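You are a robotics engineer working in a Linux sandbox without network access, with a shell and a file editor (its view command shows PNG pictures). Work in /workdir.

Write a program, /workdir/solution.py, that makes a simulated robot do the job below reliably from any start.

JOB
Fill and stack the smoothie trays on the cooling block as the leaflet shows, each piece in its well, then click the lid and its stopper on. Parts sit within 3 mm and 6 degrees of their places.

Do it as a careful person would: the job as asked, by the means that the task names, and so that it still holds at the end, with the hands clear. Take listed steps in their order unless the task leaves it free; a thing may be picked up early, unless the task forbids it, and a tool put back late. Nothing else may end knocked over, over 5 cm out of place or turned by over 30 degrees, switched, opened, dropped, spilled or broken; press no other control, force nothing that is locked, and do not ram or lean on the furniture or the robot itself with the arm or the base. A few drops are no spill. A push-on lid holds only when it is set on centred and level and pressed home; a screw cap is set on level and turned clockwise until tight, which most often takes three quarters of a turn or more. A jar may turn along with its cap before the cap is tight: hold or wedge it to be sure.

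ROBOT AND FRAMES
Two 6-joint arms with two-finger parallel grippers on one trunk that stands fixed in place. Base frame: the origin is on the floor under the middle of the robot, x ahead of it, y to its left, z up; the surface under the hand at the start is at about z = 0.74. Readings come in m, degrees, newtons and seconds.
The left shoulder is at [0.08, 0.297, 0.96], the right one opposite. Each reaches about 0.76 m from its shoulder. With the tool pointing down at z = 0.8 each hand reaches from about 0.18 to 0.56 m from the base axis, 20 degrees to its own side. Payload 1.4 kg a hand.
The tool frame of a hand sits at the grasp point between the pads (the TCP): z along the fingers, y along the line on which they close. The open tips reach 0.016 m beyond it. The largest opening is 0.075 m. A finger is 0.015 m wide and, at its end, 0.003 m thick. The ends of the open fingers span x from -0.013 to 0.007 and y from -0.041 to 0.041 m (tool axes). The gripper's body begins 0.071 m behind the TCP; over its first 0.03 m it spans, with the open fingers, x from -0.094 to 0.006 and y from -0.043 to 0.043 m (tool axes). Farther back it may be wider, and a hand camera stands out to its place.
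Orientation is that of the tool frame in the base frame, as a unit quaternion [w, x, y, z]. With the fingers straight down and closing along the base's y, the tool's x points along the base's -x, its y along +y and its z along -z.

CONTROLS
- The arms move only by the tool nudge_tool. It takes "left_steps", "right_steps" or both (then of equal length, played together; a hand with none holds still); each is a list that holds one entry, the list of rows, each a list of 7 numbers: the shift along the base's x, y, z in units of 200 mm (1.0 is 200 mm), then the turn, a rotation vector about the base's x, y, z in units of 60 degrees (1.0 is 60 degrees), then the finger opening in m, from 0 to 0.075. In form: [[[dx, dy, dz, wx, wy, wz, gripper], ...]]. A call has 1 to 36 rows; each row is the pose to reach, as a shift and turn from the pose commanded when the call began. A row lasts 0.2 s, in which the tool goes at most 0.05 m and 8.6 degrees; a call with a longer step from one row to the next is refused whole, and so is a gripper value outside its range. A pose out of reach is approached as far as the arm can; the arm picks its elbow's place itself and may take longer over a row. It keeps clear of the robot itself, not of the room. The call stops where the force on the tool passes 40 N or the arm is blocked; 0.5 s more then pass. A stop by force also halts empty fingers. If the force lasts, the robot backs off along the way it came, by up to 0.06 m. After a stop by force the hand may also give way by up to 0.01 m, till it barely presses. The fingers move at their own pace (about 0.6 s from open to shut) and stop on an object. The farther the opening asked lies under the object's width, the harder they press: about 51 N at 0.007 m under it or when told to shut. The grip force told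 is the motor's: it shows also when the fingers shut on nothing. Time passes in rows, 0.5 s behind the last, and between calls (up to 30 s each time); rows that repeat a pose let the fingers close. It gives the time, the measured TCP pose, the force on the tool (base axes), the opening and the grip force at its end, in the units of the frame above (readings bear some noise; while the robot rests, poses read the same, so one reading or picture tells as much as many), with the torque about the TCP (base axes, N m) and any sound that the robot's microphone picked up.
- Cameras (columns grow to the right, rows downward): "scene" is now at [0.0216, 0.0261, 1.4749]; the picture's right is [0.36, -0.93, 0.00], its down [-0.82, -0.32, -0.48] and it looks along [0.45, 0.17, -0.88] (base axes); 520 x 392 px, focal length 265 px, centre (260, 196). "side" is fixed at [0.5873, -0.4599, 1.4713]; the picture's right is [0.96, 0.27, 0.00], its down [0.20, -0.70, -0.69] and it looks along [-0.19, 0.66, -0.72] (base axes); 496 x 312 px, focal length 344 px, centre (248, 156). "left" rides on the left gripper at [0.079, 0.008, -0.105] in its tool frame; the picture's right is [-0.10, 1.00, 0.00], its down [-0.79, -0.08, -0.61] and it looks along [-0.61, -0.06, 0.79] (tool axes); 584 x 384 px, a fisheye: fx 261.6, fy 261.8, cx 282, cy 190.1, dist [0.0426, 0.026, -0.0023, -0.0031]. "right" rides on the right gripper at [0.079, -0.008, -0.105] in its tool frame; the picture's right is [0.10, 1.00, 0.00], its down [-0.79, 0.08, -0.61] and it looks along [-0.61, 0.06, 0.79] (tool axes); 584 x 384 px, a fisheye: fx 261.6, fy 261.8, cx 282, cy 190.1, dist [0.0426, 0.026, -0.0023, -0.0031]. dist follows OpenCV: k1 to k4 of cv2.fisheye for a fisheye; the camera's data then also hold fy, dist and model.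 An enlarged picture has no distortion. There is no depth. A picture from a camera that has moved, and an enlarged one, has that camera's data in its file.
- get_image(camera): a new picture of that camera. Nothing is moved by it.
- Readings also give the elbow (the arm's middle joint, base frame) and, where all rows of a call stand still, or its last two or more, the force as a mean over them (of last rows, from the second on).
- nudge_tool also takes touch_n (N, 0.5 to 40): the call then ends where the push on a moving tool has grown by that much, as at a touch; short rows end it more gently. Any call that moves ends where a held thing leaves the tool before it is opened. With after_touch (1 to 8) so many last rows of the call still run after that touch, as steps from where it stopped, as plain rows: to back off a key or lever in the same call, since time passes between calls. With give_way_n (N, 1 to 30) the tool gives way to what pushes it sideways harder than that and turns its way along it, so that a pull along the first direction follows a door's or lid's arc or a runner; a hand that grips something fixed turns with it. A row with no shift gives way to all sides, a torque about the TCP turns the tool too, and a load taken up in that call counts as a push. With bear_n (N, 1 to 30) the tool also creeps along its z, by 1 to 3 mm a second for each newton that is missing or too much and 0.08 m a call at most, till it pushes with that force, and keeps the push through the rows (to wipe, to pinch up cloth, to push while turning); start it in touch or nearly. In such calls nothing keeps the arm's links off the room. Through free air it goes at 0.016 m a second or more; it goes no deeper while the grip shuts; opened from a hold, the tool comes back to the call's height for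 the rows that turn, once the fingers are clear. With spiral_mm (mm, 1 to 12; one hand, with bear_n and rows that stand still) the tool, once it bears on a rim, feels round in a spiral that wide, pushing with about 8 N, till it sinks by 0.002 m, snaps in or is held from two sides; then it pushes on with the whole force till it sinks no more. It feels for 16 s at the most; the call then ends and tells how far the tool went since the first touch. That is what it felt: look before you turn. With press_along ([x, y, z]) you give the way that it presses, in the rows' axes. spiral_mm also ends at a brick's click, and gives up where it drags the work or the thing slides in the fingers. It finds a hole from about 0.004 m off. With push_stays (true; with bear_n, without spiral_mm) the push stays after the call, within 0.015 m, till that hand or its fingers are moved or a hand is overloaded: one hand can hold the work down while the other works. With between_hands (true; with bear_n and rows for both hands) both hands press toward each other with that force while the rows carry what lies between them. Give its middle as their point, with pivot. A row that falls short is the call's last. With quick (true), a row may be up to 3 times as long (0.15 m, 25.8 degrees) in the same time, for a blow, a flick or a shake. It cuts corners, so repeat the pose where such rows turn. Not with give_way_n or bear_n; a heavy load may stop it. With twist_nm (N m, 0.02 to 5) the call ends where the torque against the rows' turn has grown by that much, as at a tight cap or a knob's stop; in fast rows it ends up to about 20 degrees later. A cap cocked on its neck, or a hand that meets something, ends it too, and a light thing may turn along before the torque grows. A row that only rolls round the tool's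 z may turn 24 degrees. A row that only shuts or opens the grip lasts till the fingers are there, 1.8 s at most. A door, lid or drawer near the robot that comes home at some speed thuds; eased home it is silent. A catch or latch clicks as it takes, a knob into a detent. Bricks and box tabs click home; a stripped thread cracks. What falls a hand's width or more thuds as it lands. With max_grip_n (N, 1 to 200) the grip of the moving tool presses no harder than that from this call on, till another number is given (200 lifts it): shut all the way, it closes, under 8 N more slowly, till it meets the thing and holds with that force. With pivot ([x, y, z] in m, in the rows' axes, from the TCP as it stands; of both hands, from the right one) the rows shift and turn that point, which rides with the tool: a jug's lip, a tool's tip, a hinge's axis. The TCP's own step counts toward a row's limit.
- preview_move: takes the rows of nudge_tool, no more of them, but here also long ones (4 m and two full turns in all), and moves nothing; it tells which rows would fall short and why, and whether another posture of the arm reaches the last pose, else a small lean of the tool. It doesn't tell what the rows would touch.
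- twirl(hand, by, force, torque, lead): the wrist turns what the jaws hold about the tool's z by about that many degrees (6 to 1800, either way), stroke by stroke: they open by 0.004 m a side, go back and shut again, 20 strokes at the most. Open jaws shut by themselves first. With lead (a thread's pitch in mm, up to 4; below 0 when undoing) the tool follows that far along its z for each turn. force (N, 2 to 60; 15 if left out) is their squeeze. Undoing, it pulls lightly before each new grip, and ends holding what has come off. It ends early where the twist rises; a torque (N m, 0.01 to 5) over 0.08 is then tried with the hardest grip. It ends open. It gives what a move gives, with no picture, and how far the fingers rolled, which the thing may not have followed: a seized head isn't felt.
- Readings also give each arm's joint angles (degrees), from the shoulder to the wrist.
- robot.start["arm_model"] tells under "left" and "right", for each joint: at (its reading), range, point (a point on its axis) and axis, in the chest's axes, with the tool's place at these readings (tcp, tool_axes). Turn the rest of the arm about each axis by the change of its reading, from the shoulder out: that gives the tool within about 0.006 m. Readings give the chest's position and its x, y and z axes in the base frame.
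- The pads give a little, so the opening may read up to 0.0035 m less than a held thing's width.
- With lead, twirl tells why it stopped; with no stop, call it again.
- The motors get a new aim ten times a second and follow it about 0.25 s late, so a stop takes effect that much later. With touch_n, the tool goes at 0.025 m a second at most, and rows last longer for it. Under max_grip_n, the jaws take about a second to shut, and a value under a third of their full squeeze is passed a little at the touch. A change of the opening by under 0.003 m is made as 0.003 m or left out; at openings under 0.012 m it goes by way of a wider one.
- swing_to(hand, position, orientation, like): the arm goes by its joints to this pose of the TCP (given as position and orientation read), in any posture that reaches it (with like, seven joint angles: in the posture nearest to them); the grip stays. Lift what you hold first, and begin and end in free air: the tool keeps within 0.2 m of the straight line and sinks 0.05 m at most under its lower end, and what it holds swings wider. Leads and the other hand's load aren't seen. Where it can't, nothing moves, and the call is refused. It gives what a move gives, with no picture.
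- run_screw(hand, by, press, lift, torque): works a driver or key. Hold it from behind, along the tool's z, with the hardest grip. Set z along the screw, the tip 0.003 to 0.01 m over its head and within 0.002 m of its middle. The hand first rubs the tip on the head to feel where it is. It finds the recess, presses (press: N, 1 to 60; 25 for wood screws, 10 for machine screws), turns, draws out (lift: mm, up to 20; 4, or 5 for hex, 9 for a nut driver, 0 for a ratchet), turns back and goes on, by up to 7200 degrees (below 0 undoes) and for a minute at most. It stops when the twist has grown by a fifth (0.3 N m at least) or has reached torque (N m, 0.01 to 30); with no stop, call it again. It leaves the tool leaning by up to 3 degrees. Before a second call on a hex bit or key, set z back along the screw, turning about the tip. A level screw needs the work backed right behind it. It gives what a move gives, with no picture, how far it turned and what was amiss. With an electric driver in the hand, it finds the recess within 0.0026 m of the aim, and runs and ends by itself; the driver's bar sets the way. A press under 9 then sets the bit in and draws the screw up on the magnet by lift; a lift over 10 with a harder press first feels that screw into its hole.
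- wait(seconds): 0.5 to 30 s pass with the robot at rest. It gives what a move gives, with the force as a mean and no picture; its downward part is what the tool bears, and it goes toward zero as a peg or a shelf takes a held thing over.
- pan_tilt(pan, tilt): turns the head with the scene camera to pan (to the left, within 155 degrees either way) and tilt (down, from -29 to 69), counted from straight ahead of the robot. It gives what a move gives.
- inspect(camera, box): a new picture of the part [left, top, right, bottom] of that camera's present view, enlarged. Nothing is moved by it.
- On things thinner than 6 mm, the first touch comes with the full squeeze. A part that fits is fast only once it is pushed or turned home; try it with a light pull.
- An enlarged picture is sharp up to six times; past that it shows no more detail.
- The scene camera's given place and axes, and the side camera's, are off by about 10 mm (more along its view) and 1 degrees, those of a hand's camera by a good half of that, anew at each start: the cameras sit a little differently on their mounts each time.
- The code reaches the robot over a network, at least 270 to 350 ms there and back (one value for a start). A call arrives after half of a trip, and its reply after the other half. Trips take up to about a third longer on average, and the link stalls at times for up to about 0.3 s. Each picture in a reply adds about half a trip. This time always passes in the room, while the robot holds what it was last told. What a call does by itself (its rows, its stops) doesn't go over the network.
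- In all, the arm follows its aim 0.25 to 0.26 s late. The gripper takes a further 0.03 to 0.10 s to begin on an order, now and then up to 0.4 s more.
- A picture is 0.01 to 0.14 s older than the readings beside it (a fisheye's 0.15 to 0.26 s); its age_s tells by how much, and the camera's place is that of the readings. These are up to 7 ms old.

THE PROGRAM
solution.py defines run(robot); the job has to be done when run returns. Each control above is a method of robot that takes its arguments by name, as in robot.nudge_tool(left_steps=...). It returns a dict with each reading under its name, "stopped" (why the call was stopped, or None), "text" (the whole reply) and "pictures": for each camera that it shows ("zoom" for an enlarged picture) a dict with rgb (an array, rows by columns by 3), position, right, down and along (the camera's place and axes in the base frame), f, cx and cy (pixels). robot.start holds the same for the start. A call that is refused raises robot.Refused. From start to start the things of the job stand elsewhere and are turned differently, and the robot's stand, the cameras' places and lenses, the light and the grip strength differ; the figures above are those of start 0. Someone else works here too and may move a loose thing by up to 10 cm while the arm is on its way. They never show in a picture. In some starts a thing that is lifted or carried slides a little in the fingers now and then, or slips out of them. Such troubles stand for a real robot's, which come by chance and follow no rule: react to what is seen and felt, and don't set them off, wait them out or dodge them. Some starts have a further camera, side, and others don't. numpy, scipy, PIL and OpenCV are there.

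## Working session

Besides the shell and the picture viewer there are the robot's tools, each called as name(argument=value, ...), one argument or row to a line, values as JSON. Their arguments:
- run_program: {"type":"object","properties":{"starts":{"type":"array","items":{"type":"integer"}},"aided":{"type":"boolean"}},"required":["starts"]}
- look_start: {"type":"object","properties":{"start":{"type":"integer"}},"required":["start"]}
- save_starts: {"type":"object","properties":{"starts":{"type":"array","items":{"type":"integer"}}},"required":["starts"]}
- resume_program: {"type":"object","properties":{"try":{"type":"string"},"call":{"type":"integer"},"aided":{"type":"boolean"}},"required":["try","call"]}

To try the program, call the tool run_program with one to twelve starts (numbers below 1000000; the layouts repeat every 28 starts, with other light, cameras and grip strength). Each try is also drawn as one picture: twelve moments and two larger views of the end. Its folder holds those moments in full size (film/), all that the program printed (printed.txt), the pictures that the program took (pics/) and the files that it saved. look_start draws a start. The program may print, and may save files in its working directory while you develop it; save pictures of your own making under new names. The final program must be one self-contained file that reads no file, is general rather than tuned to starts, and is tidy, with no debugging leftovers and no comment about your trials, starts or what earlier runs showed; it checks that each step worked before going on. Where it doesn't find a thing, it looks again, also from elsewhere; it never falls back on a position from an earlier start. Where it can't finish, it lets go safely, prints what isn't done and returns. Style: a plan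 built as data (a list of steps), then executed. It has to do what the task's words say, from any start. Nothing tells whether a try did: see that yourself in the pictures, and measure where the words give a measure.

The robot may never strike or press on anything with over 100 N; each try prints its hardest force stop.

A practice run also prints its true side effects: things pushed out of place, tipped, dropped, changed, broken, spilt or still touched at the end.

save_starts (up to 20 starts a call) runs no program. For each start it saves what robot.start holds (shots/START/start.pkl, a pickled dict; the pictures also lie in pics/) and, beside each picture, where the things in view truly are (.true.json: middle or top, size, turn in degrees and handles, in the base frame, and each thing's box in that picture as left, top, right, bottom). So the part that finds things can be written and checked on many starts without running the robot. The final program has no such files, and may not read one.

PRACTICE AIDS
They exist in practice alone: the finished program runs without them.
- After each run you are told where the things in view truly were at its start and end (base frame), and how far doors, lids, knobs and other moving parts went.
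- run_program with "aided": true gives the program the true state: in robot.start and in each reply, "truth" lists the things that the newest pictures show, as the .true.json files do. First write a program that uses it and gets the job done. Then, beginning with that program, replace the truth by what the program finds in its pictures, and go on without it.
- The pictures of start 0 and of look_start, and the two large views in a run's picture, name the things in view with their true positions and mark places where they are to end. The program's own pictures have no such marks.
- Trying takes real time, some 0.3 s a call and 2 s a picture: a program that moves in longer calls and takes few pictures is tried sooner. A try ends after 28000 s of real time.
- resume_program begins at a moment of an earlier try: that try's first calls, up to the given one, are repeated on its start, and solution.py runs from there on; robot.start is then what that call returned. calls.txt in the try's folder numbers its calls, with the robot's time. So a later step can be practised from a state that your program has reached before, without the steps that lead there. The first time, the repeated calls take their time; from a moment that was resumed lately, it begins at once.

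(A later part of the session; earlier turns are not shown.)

```bash
cd /workdir && ls -la . src tools && wc -l src/* && ls runs | tail -30
```

```text
.:
total 132
drwxr-xr-x  9 agent agent  4096 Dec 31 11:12 .
drwxr-xr-x 22 root  root   4096 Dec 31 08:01 ..
drwxr-xr-x  2 agent agent  4096 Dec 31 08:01 pics
drwxr-xr-x 45 agent agent  4096 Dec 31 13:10 runs
drwxr-xr-x 38 agent agent  4096 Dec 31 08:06 shots
-rw-r--r--  1 agent agent 89673 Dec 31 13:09 solution.py
drwxr-xr-x  2 agent agent  4096 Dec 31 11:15 src
drwxr-xr-x  3 agent agent  4096 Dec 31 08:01 start0
drwxr-xr-x  2 agent agent  4096 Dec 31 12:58 tools
drwxr-xr-x  2 agent agent  4096 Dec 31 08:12 v

src:
total 104
drwxr-xr-x 2 agent agent  4096 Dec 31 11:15 .
drwxr-xr-x 9 agent agent  4096 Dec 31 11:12 ..
-rw-r--r-- 1 agent agent  3776 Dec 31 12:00 a_base.py
-rw-r--r-- 1 agent agent  5929 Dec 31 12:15 b_parts.py
-rw-r--r-- 1 agent agent 14899 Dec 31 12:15 c_vision.py
-rw-r--r-- 1 agent agent  5343 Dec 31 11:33 d_chain.py
-rw-r--r-- 1 agent agent 10340 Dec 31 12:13 e_arm.py
-rw-r--r-- 1 agent agent 14833 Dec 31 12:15 f_room.py
-rw-r--r-- 1 agent agent 10866 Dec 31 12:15 g_plan.py
-rw-r--r-- 1 agent agent 15340 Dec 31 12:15 h_skills.py
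-rw-r--r-- 1 agent agent  2132 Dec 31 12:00 y_steps.py

tools:
total 136
drwxr-xr-x 2 agent agent 4096 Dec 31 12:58 .
drwxr-xr-x 9 agent agent 4096 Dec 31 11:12 ..
-rw-r--r-- 1 agent agent  246 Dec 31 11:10 build.py
-rw-r--r-- 1 agent agent 1579 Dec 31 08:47 col.py
-rw-r--r-- 1 agent agent 4689 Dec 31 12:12 dev.py
-rw-r--r-- 1 agent agent 2509 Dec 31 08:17 e1.py
-rw-r--r-- 1 agent agent 3182 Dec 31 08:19 e2.py
-rw-r--r-- 1 agent agent  957 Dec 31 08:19 e3.py
-rw-r--r-- 1 agent agent  218 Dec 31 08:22 e4.py
-rw-r--r-- 1 agent agent 1020 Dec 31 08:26 e5.py
-rw-r--r-- 1 agent agent  942 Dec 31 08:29 e6.py
-rw-r--r-- 1 agent agent  621 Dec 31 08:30 e7.py
-rw-r--r-- 1 agent agent  611 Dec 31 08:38 e8.py
-rw-r--r-- 1 agent agent  944 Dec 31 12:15 ed.py
-rw-r--r-- 1 agent agent 6806 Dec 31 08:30 kin0.py
-rw-r--r-- 1 agent agent 8112 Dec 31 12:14 lib.py
-rw-r--r-- 1 agent agent  816 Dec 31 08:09 mont.py
-rwxr-xr-x 1 agent agent  202 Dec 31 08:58 r
-rw-r--r-- 1 agent agent  577 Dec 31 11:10 rec.py
-rw-r--r-- 1 agent agent  808 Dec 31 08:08 summ.py
-rw-r--r-- 1 agent agent 1190 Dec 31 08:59 t1.py
-rw-r--r-- 1 agent agent 2238 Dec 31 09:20 t2.py
-rw-r--r-- 1 agent agent 2291 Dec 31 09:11 t3.py
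-rw-r--r-- 1 agent agent 2612 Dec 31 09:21 t4.py
-rw-r--r-- 1 agent agent 2570 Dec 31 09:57 t5.py
-rw-r--r-- 1 agent agent 1839 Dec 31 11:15 t6.py
-rw-r--r-- 1 agent agent 2096 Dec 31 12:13 t7.py
-rw-r--r-- 1 agent agent 1062 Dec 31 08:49 v0.py
-rw-r--r-- 1 agent agent  435 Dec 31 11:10 x1.py
-rw-r--r-- 1 agent agent 2714 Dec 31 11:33 x2.py
-rw-r--r-- 1 agent agent  938 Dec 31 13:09 x3.py
  111 src/a_base.py
  132 src/b_parts.py
  304 src/c_vision.py
  106 src/d_chain.py
  184 src/e_arm.py
  291 src/f_room.py
  199 src/g_plan.py
  302 src/h_skills.py
   53 src/y_steps.py
 1682 total
007_start26
007_start27
007_start7
007_start8
008_start13
008_start3
008_start4
008_start6
008_start9
009_start4
009_start9
010_start4
010_start9
011_start4
011_start9
012_start0
012_start5
013_start8
014_start12
014_start8
015_start0
015_start12
015_start3
015_start8
016_start0
016_start12
016_start3
016_start8
017_start12
018_start12
```

```bash
cd /workdir && cat src/a_base.py src/b_parts.py
```

```text
"""Fill and stack the smoothie trays on the cooling block, then click the lid and its stopper on.

The head camera finds the parts by fitting their shapes to picture edges. Each arm is calibrated
against those parts with its hand camera, and every grasp and placement is aimed and checked by sight.
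Poses are 4x4 matrices; lengths are in metres and angles in radians unless a name says otherwise.
"""
from collections import namedtuple
from contextlib import suppress
from dataclasses import dataclass, field
from itertools import product

import cv2
import numpy as np
from numpy.linalg import inv, norm
from scipy import ndimage
from scipy.optimize import least_squares
from scipy.spatial.transform import Rotation

DEG = np.pi / 180
X, Y, Z = np.eye(3)


class Setback(Exception):
    """A step did not work out; it may be tried again after a fresh look."""


# ---------------------------------------------------------------- geometry

def rotation(vectors):
    vectors = np.array(vectors, float)
    return Rotation.from_rotvec(vectors.reshape(-1, 3)).as_matrix().reshape(*vectors.shape, 3)


def rotvec(matrix):
    return Rotation.from_matrix(matrix[..., :3, :3]).as_rotvec()


def frame(position=(0, 0, 0), axes=np.eye(3)):
    pose = np.zeros((*np.broadcast_shapes(np.shape(position)[:-1], np.shape(axes)[:-2]), 4, 4))
    pose[..., :3, :3], pose[..., :3, 3], pose[..., 3, 3] = axes, position, 1
    return pose


def turn(axis, angle):
    return frame(axes=rotation(np.multiply.outer(angle, axis)))


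def moved(pose, shift=(0, 0, 0), spin=(0, 0, 0)):
    """The pose shifted, and turned about its own origin, in the outer frame's axes."""
    return frame(pose[..., :3, 3] + shift, rotation(spin) @ pose[..., :3, :3])


def difference(target, pose):
    """The shift and spin that take pose to target."""
    return target[..., :3, 3] - pose[..., :3, 3], rotvec(target @ inv(pose))


def transform(pose, points):
    shift = pose[:3, 3] if pose.ndim == 2 else pose[..., None, :3, 3]
    return np.asarray(points) @ np.swapaxes(pose[..., :3, :3], -1, -2) + shift


def tilt_of(pose):
    return np.arccos(np.clip(np.abs(pose[..., 2, 2]), 0, 1))


def yaw_of(pose):
    return np.arctan2(pose[1, 0], pose[0, 0])


def level(position, yaw=0.0):
    return frame(position, rotation(Z * yaw))


def unit(vectors):
    return vectors / np.maximum(norm(vectors, axis=-1, keepdims=True), 1e-12)


def circle(radius, z, centre=(0, 0), count=24):
    """Points and outward normals of a level circle."""
    angles = np.arange(count) * 2 * np.pi / count
    normals = np.c_[np.cos(angles), np.sin(angles), np.zeros(count)]
    return normals * radius + [*centre, z], normals


def rectangle(half, corner, z, centre=(0, 0), spacing=0.005):
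    """Points and outward normals of the straight sides of a level rectangle with rounded corners."""
    points, normals = [], []
    for normal in (X, Y, -X, -Y):
        along = np.cross(Z, normal)
        length = np.abs(along[:2]) @ half - corner
        for step in np.linspace(-length, length, int(2 * length / spacing) + 1):
            points.append(normal * (np.abs(normal[:2]) @ half) + along * step + [*centre, z])
            normals.append(normal)
    return np.array(points), np.array(normals)


def lathe(profile, count=24):
    return np.vstack([circle(radius, z, count=count)[0] for radius, z in profile])



def box(low, high):
    return np.array(list(product(*zip(low, high))), float)


def tiles(low, high, size=0.04):
    """A box cut into smaller ones, side by side."""
    xs, ys = (np.linspace(low[k], high[k], int((high[k] - low[k]) / size) + 2) for k in (0, 1))
    return [box((xs[i], ys[j], low[2]), (xs[i + 1], ys[j + 1], high[2]))
            for i, j in product(range(len(xs) - 1), range(len(ys) - 1))]

# ---------------------------------------------------------------- the parts

TABLE_Z = 0.74
BOARD_Z = TABLE_Z + 0.010
RIM_HALF = np.array([0.090, 0.0625])
WALL = 0.003
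BLOCK_HEIGHT = 0.030
TRAY_HEIGHT = 0.036
TRAY_PITCH = 0.031
WELL_RIDGE_Z, WELL_FLOOR_Z = -0.0253, -0.029
WELLS = {"middle": (0, 0), "round 1": (-0.052, 0.027), "round 2": (0.052, -0.027),
         "long 1": (0.050, 0.029), "long 2": (-0.050, -0.029)}
LID_HEIGHT = 0.007
KNOB_RADIUS, KNOB_HEIGHT, HOLE_RADIUS = 0.019, 0.014, 0.0062

# Each material lies along a streak in (log R/G, log G/B), counted from the table's colour: end, end, width.
COLOURS = {
    "grey": ((-0.01, 0.01), (0.08, -0.06), 0.05),
    "wood": ((0.16, 0.22), (0.29, 0.48), 0.035),
    "banana": ((0.08, 0.17), (0.14, 0.42), 0.04),
    "nut": ((0.27, 0.22), (0.42, 0.41), 0.04),
    "apricot": ((0.56, 0.48), (0.68, 1.08), 0.08),
    "date": ((0.22, 0.0), (0.46, 0.12), 0.055),
    "pink": ((0.30, -0.13), (0.75, -0.24), 0.08),
    "yellow": ((0.22, 0.72), (0.33, 1.85), 0.08),
    "green": ((-0.20, 0.20), (-0.67, 0.66), 0.09),
    "blue": ((-0.20, -0.33), (-0.80, -0.62), 0.12),
}


@dataclass(eq=False)
class Shape:
    """A part's look: convex solids seen by their outline, and level edges that are bright on their inner side."""
    colour: str
    radius: float
    solids: list = field(default_factory=list)
    edges: list = field(default_factory=list)
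    roughness: float = 0.00018


def inward(edge):
    return edge[0], -edge[1]


def rim_edges():
    return [rectangle(RIM_HALF, 0.008, 0), inward(rectangle(RIM_HALF - WALL, 0.006, 0))]


def well_edges():
    edges = []
    for name, centre in WELLS.items():
        if name.startswith("long"):
            edges += [rectangle((0.0240, 0.0140), 0.006, WELL_RIDGE_Z, centre, 0.007),
                      inward(rectangle((0.0218, 0.0118), 0.004, WELL_RIDGE_Z, centre, 0.007))]
        else:
            edges += [circle(0.0194, WELL_RIDGE_Z, centre, 16), inward(circle(0.0172, WELL_RIDGE_Z, centre, 16))]
    return edges


def mirrored(profile):
    return profile + [(radius, -z) for radius, z in profile if z]


OBLONG = np.array([(x, size * side * y, size * z) for side in (1, -1)
                   for size, x in mirrored([(1, 0), (0.96, 0.006), (0.82, 0.0146), (0.39, 0.020)])
                   for y, z in mirrored([(0.010, 0.0005), (0.0072, 0.0055), (0.003, 0.008)])])
SHAPES = {
    "block": Shape("blue", 0.11, edges=rim_edges()),
    "yellow tray": Shape("yellow", 0.11, edges=rim_edges() + well_edges()),
    "green tray": Shape("green", 0.11, edges=rim_edges() + well_edges()),
    "pink tray": Shape("pink", 0.11, edges=rim_edges() + well_edges()),
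    "lid": Shape("grey", 0.11, edges=[rectangle(RIM_HALF, 0.008, 0, spacing=0.003), circle(KNOB_RADIUS, KNOB_HEIGHT - 0.001),
                                      inward(circle(HOLE_RADIUS, KNOB_HEIGHT - 0.0008))]),
    "banana": Shape("banana", 0.018, [lathe(mirrored([(0.0149, 0.0077), (0.0132, 0.010)]))],
                    [circle(0.0148, 0.0077, count=40), circle(0.0132, 0.010, count=60)], 0.0004),
    "apricot": Shape("apricot", 0.017, [lathe(mirrored([(0.0152, 0.001), (0.0145, 0.0038), (0.011, 0.008)]))], [], 0.0003),
    "date": Shape("date", 0.021, [OBLONG], [], 0.0003),
    "nut": Shape("nut", 0.021, [OBLONG], [], 0.0003),
    "stopper": Shape("blue", 0.016, [lathe([(0.0108, 0), (0.0108, 0.0032), (0.0071, 0.0052)]),
                                     lathe([(0.0071, 0.003), (0.0068, 0.015), (0.006, 0.0157)])]),
}
TRAYS = ("yellow tray", "green tray", "pink tray")
PIECES = ("banana", "apricot", "date", "nut")
SMALL = (*PIECES, "stopper")
ROUND = ("banana", "apricot", "stopper")
TOPPLED = 48 * DEG


def tray_body(height, floor_z):
    (long, short), body = RIM_HALF, tiles((*-RIM_HALF, -height), (*RIM_HALF, floor_z))
    walls = tiles((-long, short - WALL, floor_z), (long, short, 0)) + tiles((long - WALL, -short, floor_z), (long, short, 0))
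    return body + walls + [wall * [-1, -1, 1] for wall in walls]


# The room that each part takes up, as convex solids.
BODIES = {
    **{kind: SHAPES[kind].solids for kind in PIECES},
    **{kind: tray_body(TRAY_HEIGHT, WELL_FLOOR_Z) for kind in TRAYS},
    "block": tray_body(BLOCK_HEIGHT, -0.0055),
    "lid": tiles((*-RIM_HALF, -LID_HEIGHT), (*RIM_HALF, 0)) + [lathe([(KNOB_RADIUS, 0), (KNOB_RADIUS, KNOB_HEIGHT)])],
    "stopper": SHAPES["stopper"].solids + [lathe([(0.005, -0.0085), (0.006, 0)])],
    "holder": [lathe([(0.011, -0.004), (0.011, 0.004)])],
}

# Cross-sections of a finger in the tool frame: z, least x, greatest x, inner and outer face beyond the pad.
FINGER = np.array([(0.016, -0.0054, 0.0060, 0.0, 0.00275), (-0.0118, -0.0298, 0.0065, 0.00016, 0.0074),
                   (-0.044, -0.058, 0.0070, 0.00036, 0.0204), (-0.058, -0.092, 0.0070, 0.0004, 0.027)])
TIPS = np.array([0, 0, 0.016])
WIDEST = 0.075
PALM = box((-0.094, -0.047, -0.087), (0.007, 0.047, -0.054))


def finger_solids(gap, sections=FINGER):
    rings = [[(x, gap / 2 + y, z) for x in (low, high) for y in faces] for z, low, high, *faces in sections]
    return [np.vstack(pair) * [1, side, 1] for pair in zip(rings, rings[1:]) for side in (1, -1)]




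# ---------------------------------------------------------------- the surroundings

BOARD_HALF = np.array([0.164, 0.144])
USUAL_TOP = {"block": TABLE_Z + BLOCK_HEIGHT, "lid": BOARD_Z + LID_HEIGHT, **dict.fromkeys(TRAYS, BOARD_Z + TRAY_HEIGHT)}
FLOOR_Z = {"block": -0.0055, **dict.fromkeys(TRAYS, WELL_FLOOR_Z), "lid": 0.0}
RISE = {"block": 0.0, **dict.fromkeys(TRAYS, TRAY_PITCH), "lid": 0.003}
HEAD_POSES = [(18, 58), (-25, 55), (50, 55)]

# The plate that carries the arms, and the leaflet that leans back behind the board (from the board's middle).
PLATE_EDGE = 0.16
PLATE = box((-0.2, -0.42, TABLE_Z), (PLATE_EDGE, 0.42, 0.87))
LEAFLET = [box((0.185 + 0.54 * z, 0.05, z), (0.2 + 0.54 * z, 0.49, z + 0.02)) for z in np.arange(0, 0.3, 0.02)]
```

```bash
cd /workdir && cat src/c_vision.py
```

```text
# ---------------------------------------------------------------- seeing

Fit = namedtuple("Fit", "pose support covariance")


def chroma(rgb):
    logs = np.log(rgb + 8)
    return logs[..., :2] - logs[..., 1:]


def colour_distance(tone, colour):
    start, end, width = COLOURS[colour]
    streak = np.subtract(end, start)
    offset = tone - start
    share = np.clip(offset @ streak / (streak @ streak), 0, 1)
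    return norm(offset - share[..., None] * streak, axis=-1) / width


def closeness(distance, tolerance=1.3):
    return 1 / (1 + (distance / tolerance) ** 4)


class View:
    """An enlarged (distortion-free) picture, its camera's pose and the table's colour in that camera."""

    def __init__(self, picture, pose, cast):
        self.rgb = cv2.GaussianBlur(picture["rgb"].astype(np.float32), (0, 0), 0.7)
        self.focal = picture["f"]
        self.centre = np.array([picture["cx"], picture["cy"]]) - 0.5
        self.pose = pose
        self.cast = cast
        self.hidden = np.zeros(self.rgb.shape[:2], bool)

    def project(self, points):
        local = transform(inv(self.pose), points)
        return local[..., :2] / np.maximum(local[..., 2:], 0.005) * self.focal + self.centre

    def rays(self, pixels):
        flat = (np.asarray(pixels, float) - self.centre) / self.focal
        return np.concatenate([flat, np.ones_like(flat[..., :1])], -1) @ self.pose[:3, :3].T

    def on_plane(self, pixels, z):
        rays = self.rays(pixels)
        return self.pose[:3, 3] + rays * (z - self.pose[2, 3]) / rays[..., 2:]

    def scale(self, point):
        """Pixels per metre at a point."""
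        return self.focal / max(transform(inv(self.pose), point)[2], 0.03)

    def shows(self, pixels):
        height, width = self.hidden.shape
        columns, rows = np.round(pixels).astype(int).T
        inside = (columns > 2) & (rows > 2) & (columns < width - 3) & (rows < height - 3)
        return inside & ~self.hidden[rows.clip(0, height - 1), columns.clip(0, width - 1)]

    def sample(self, pixels):
        return cv2.remap(self.rgb, pixels.astype(np.float32), None, cv2.INTER_LINEAR, borderMode=cv2.BORDER_REPLICATE)

    def likeness(self, rgb, colour):
        return closeness(colour_distance(chroma(rgb) - self.cast, colour))

    def unlikeness(self, rgb, colour):
        """The distance from a colour, counting less in deep shadow."""
        if colour == "dark":
            return np.zeros(rgb.shape[:-1])
        return colour_distance(chroma(rgb) - self.cast, colour) / np.hypot(1, 45 / (rgb.mean(-1) + 8))

    def mask(self, colour, blur=0.8):
        return (self.likeness(cv2.GaussianBlur(self.rgb, (0, 0), blur), colour) > 0.5) & ~self.hidden

    def cover(self, solids, pose=np.eye(4)):
        """The pixels that convex solids at this pose take up."""
        covered = np.zeros(self.hidden.shape, np.uint8)
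        for solid in solids:
            pixels = np.round(self.project(transform(pose, solid)).clip(-3e4, 3e4)).astype(np.int32)
            cv2.fillConvexPoly(covered, cv2.convexHull(pixels), 1)
        return covered > 0


def outline_samples(view, solids, pose, spacing):
    """Points along the joint outline of convex solids, with their outward normals in the picture."""
    hulls = []
    for solid in solids:
        corners = transform(pose, solid)
        pixels = view.project(corners)
        order = cv2.convexHull(pixels.astype(np.float32), returnPoints=False)[:, 0]
        sides = np.roll(pixels[order], -1, 0) - pixels[order]
        hulls.append((corners[order], pixels[order], unit(sides[:, ::-1] * [1, -1]), norm(sides, axis=1)))
    points, normals = [], []
    for hull in hulls:
        corners, _, outward, lengths = hull
        ends = np.cumsum(lengths)
        marks = np.arange(0, ends[-1], max(spacing * view.scale(pose[:3, 3]), 1.5))
        side = np.searchsorted(ends, marks, "right")
        share = ((ends[side] - marks) / lengths[side])[:, None]
        spots = corners[side] * share + np.roll(corners, -1, 0)[side] * (1 - share)
        free = np.ones(len(spots), bool)
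        for other in hulls:
            if other is not hull:
                free &= ((view.project(spots)[:, None] - other[1]) * other[2]).sum(-1).max(1) > 1
        points.append(spots[free])
        normals.append(outward[side][free])
    return np.vstack(points), np.vstack(normals)


def edge_samples(view, edges, pose):
    """Points along level edges that no wall hides, with their outward normals in the picture."""
    local, outward = (np.vstack(part) for part in zip(*edges))
    eye = inv(pose)[:3] @ view.pose[:, 3]
    at_rim = local + (eye - local) * (local[:, 2:] / (local[:, 2:] - eye[2]))
    seen = (local[:, 2] >= 0) | (np.abs(at_rim[:, :2]) < RIM_HALF - 2 * WALL).all(1)
    local, outward = local[seen], outward[seen]
    pixels = view.project(transform(pose, local))
    along = unit(view.project(transform(pose, local + 1e-4 * np.cross(outward, Z))) - pixels)
    return transform(pose, local), along[:, ::-1] * [1, -1]


def samples(view, shape, pose):
    if not shape.solids:
        return edge_samples(view, shape.edges, pose)
    found = [outline_samples(view, shape.solids, pose, 0.0012)]
    facing = unit(view.pose[:3, 3] - pose[:3, 3]) @ pose[:3, 2]
    if shape.edges and abs(facing) > 0.35:
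        found.append(edge_samples(view, shape.edges, pose @ turn(X, np.pi * (facing < 0))))
    return [np.vstack(part) for part in zip(*found)]


def edge_candidates(view, shape, pixels, normals, reach, flank, keep=5):
    """For each sample the likeliest offsets of the shape's edge along its normal, and their weights."""
    steps = np.linspace(-reach, reach, int(np.clip(4 * reach, 17, 101)))
    spots = pixels[:, None] + normals[:, None] * steps[:, None]
    along = normals[:, None, ::-1] * [1, -1]

    def colour_at(step):
        return sum(view.sample(spots + step * normals[:, None] + side * flank * along) for side in (-0.8, 0, 0.8)) / 3

    before, behind = colour_at(-0.8), colour_at(0.8)
    slope = norm(before - behind, axis=-1)
    rise, fall = slope - np.roll(slope, 1, 1), slope - np.roll(slope, -1, 1)
    peaks = (rise >= 0) & (fall > 0)
    peaks[:, [0, -1]] = False
    inner, outer = colour_at(-flank)[peaks], colour_at(flank)[peaks]
    inner_off, outer_off = view.unlikeness(inner, shape.colour), view.unlikeness(outer, shape.colour)
    contrast = 1 - 0.92 * closeness(outer_off)
    brighter = (before - behind).sum(-1)[peaks] > 0
    if shape.edges or shape.colour == "dark":
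        contrast = np.maximum(contrast, brighter == bool(shape.edges))
    weights = np.zeros(slope.shape)
    weights[peaks] = (np.tanh((slope[peaks] / (0.05 * inner.mean(-1) + 2)) ** 2)
                      * closeness(inner_off, np.hypot(1.3, 0.4 * outer_off)) * contrast)
    offsets = steps + peaks * (steps[1] - steps[0]) * 0.5 * (rise - fall) / (np.abs(rise + fall) + 1e-6)
    best = np.argsort(-weights, axis=1)[:, :keep]
    return np.take_along_axis(offsets, best, 1), np.take_along_axis(weights, best, 1)


def edge_terms(view, shape, pose, reach):
    """What one view offers to a fit: how each edge sample moves with the pose, and its candidates."""
    points, normals = samples(view, shape, pose)
    pixels = view.project(points)
    shown = view.shows(pixels)
    if shown.sum() < 8:
        return None
    points, normals, pixels = points[shown], normals[shown], pixels[shown]
    scale = view.scale(pose[:3, 3])
    by_shift = np.stack([((view.project(points + 1e-5 * axis) - pixels) * normals).sum(1) for axis in (X, Y, Z)], 1) * 1e5
    jacobian = np.hstack([by_shift, np.cross(points - pose[:3, 3], by_shift)])
    noise = max(0.5, scale * shape.roughness)
    reach = max(reach * scale, 4 * noise)
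    flank = 3.5 if shape.solids else np.clip(0.0008 * scale, 1.5, 3.5)
    offsets, weights = edge_candidates(view, shape, pixels, normals, reach, flank)
    return jacobian, normals, offsets, weights, reach, noise


def best_change(terms, stiffness, gone, guesses):
    """From several guesses, climb to the change of pose that brings most samples onto a candidate edge."""
    changes = guesses
    for width in np.geomspace(0.35, 0.08, 8):
        system, pull, support = np.diag(stiffness)[None], -stiffness * gone, 0
        for jacobian, offsets, weights, reach, noise in terms:
            sigma = max(width * reach, noise)
            near = weights * np.exp(-0.5 * np.minimum(((offsets - (changes @ jacobian.T)[..., None]) / sigma) ** 2, 60))
            total = near.sum(-1) + 1e-9
            trust = total / (total + 0.3) / (2 * sigma) ** 2
            system = system + jacobian.T @ (jacobian * trust[..., None])
            pull = pull + (trust * (near * offsets).sum(-1) / total) @ jacobian
            support = support + near.max(-1).mean(-1) / len(terms)
        changes = np.linalg.solve(system, pull[..., None])[..., 0]
    best = np.argmax(support - 0.005 * (gone + changes) ** 2 @ stiffness)
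    return changes[best], float(support[best]), system[best]


def fit(views, shape, start, freedom, reach, slack=0.0015):
    """Fit a shape's pose to the edges in some views.

    freedom: how far the pose may lie from start (three shifts, three spins); reach: how far edges are sought;
    slack: how far the views after the first may be displaced. support is the share of edges that were found.
    """
    pose, count = start, 4 + 2 * len(views)
    freedom = np.r_[freedom, [slack] * (count - 6)]
    lever = np.r_[1, 1, 1, [shape.radius] * 3, [1] * (count - 6)]
    step, support, system = np.zeros(count), 0.0, None
    scatter = np.random.default_rng(0).normal(size=(24, count)) * (np.arange(24) > 0)[:, None]
    for reach in [reach * 0.4 ** k for k in range(6) if k < 2 or reach * 0.4 ** k > 0.0007] + [0]:
        terms = []
        for index, view in enumerate(views):
            centre, shift = view.centre, np.zeros((2, count))
            if index:
                shift[:, 4 + 2 * index:6 + 2 * index] = view.scale(pose[:3, 3]) * np.eye(2)
            view.centre = centre + shift @ step
            term = edge_terms(view, shape, pose, reach)
            view.centre = centre
            if term:
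                terms.append((np.pad(term[0], ((0, 0), (0, count - 6))) + term[1] @ shift, *term[2:]))
        if not terms:
            return Fit(pose, 0.0, np.diag(freedom[:6] ** 2))
        guesses = scatter[:24 if reach > 0.0025 else 1] * np.minimum(freedom, 0.4 * reach / lever)
        gone = np.r_[np.concatenate(difference(pose, start)), step[6:]]
        change, support, system = best_change(terms, freedom ** -2, gone, guesses)
        pose, step = moved(pose, change[:3], change[3:6]), step + change
    return Fit(pose, support, inv(system)[:6, :6])


def freedom(shift, tilt, yaw, height=None):
    return np.array([shift, shift, shift if height is None else height, tilt * DEG, tilt * DEG, yaw * DEG])


def blobs(mask, opening=3):
    """The pixels of each patch of a mask, largest first."""
    disc = cv2.getStructuringElement(cv2.MORPH_ELLIPSE, (opening, opening))
    labels, _ = ndimage.label(cv2.morphologyEx(mask.astype(np.uint8), cv2.MORPH_OPEN, disc))
    found = [np.argwhere(labels[window] == index + 1)[:, ::-1] + [window[1].start, window[0].start]
             for index, window in enumerate(ndimage.find_objects(labels))]
    return sorted(found, key=len, reverse=True)


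def match_box(view, pixels, top_z, depth):
    """The level pose of a tray-sized box that best covers these pixels, and their overlap."""
    patch = np.zeros(view.hidden.shape, bool)
    patch[pixels[:, 1], pixels[:, 0]] = True
    patch = ndimage.binary_fill_holes(patch)

    def overlap(guess):
        covered = view.cover([box((*-RIM_HALF, -depth), (*RIM_HALF, 0))], level((*guess[:2], top_z), guess[2]))
        return (covered & patch).sum() / (covered | patch).sum()

    middle = view.on_plane(pixels.mean(0), top_z - depth / 2)
    best = max((np.r_[middle[:2], yaw] for yaw in np.arange(0, 180, 10) * DEG), key=overlap)
    for step in (0.008, 0.008, 0.004, 0.004, 0.002, 0.002):
        for axis in (X, Y, 10 * Z):
            best = max((best, best + step * axis, best - step * axis), key=overlap)
    return level((*best[:2], top_z), best[2]), overlap(best)


def from_above(view, centre, half, z, cell):
    """The picture laid onto a level square of the world (rows along y, columns along x), and its points."""
    steps = np.arange(-half, half + cell / 2, cell)
    points = np.stack([*np.meshgrid(centre[0] + steps, centre[1] + steps), np.full((len(steps),) * 2, z)], -1)
    return view.sample(view.project(points)), points


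def lid_guesses(view, centre, half, z, cell=0.0025, count=4):
    """Level poses at which a bright, colourless rectangle of the lid's size stands out."""
    rgb, points = from_above(view, centre, half, z, cell)
    pale = np.log(rgb.min(-1) + 8) + 0.2 * view.likeness(rgb, "grey")
    long, short = np.round(RIM_HALF / cell).astype(int)
    found = []
    for degrees in range(0, 180, 3):
        warp = cv2.getRotationMatrix2D(((len(pale) - 1) / 2,) * 2, degrees, 1)
        turned = cv2.warpAffine(pale, warp, pale.shape, borderMode=cv2.BORDER_REPLICATE)
        score = 1
        for axis, offset, window in ((1, long, (1, 2 * short)), (0, short, (2 * long, 1))):
            drop = np.roll(turned, 1, axis) - np.roll(turned, -1, axis)
            for sign in (1, -1):
                side = cv2.blur(np.tanh(sign * drop / 0.15), window).clip(0, 1)
                score = score * (0.1 + np.roll(side, -sign * offset, axis))
        _, best, _, spot = cv2.minMaxLoc(score)
        column, row = np.round(cv2.invertAffineTransform(warp) @ [*spot, 1]).astype(int).clip(0, len(pale) - 1)
        found.append((best, level(points[row, column], degrees * DEG)))
    return [pose for _, pose in sorted(found, key=lambda entry: -entry[0])[:count]]


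def commonest_tone(tones, tone):
    """The densest spot among the tones around the given one."""
    for width in np.geomspace(0.08, 0.02, 16):
        tone = np.average(tones, 0, np.exp(-0.5 * (norm(tones - tone, axis=1) / width) ** 2) + 1e-12)
    return tone


def cast_like(view, overview):
    """The table's colour in one camera, from the places that a camera of known cast sees too."""
    height, width = view.hidden.shape
    pixels = np.mgrid[4:width:8, 4:height:8].reshape(2, -1).T
    pixels = pixels[view.shows(pixels)]
    others = overview.project(view.on_plane(pixels, BOARD_Z))
    here, there = view.sample(pixels[None])[0], overview.sample(others[None])[0]
    plain = overview.shows(others) & (overview.likeness(there, "grey") > 0.5) & (here.max(1) < 250)
    return overview.cast + commonest_tone(chroma(here[plain]) - chroma(there[plain]), np.zeros(2))


def camera_pose(picture):
    axes = np.c_[picture["right"], picture["down"], picture["along"]]
    return frame(picture["position"], rotation(rotvec(axes)))
```

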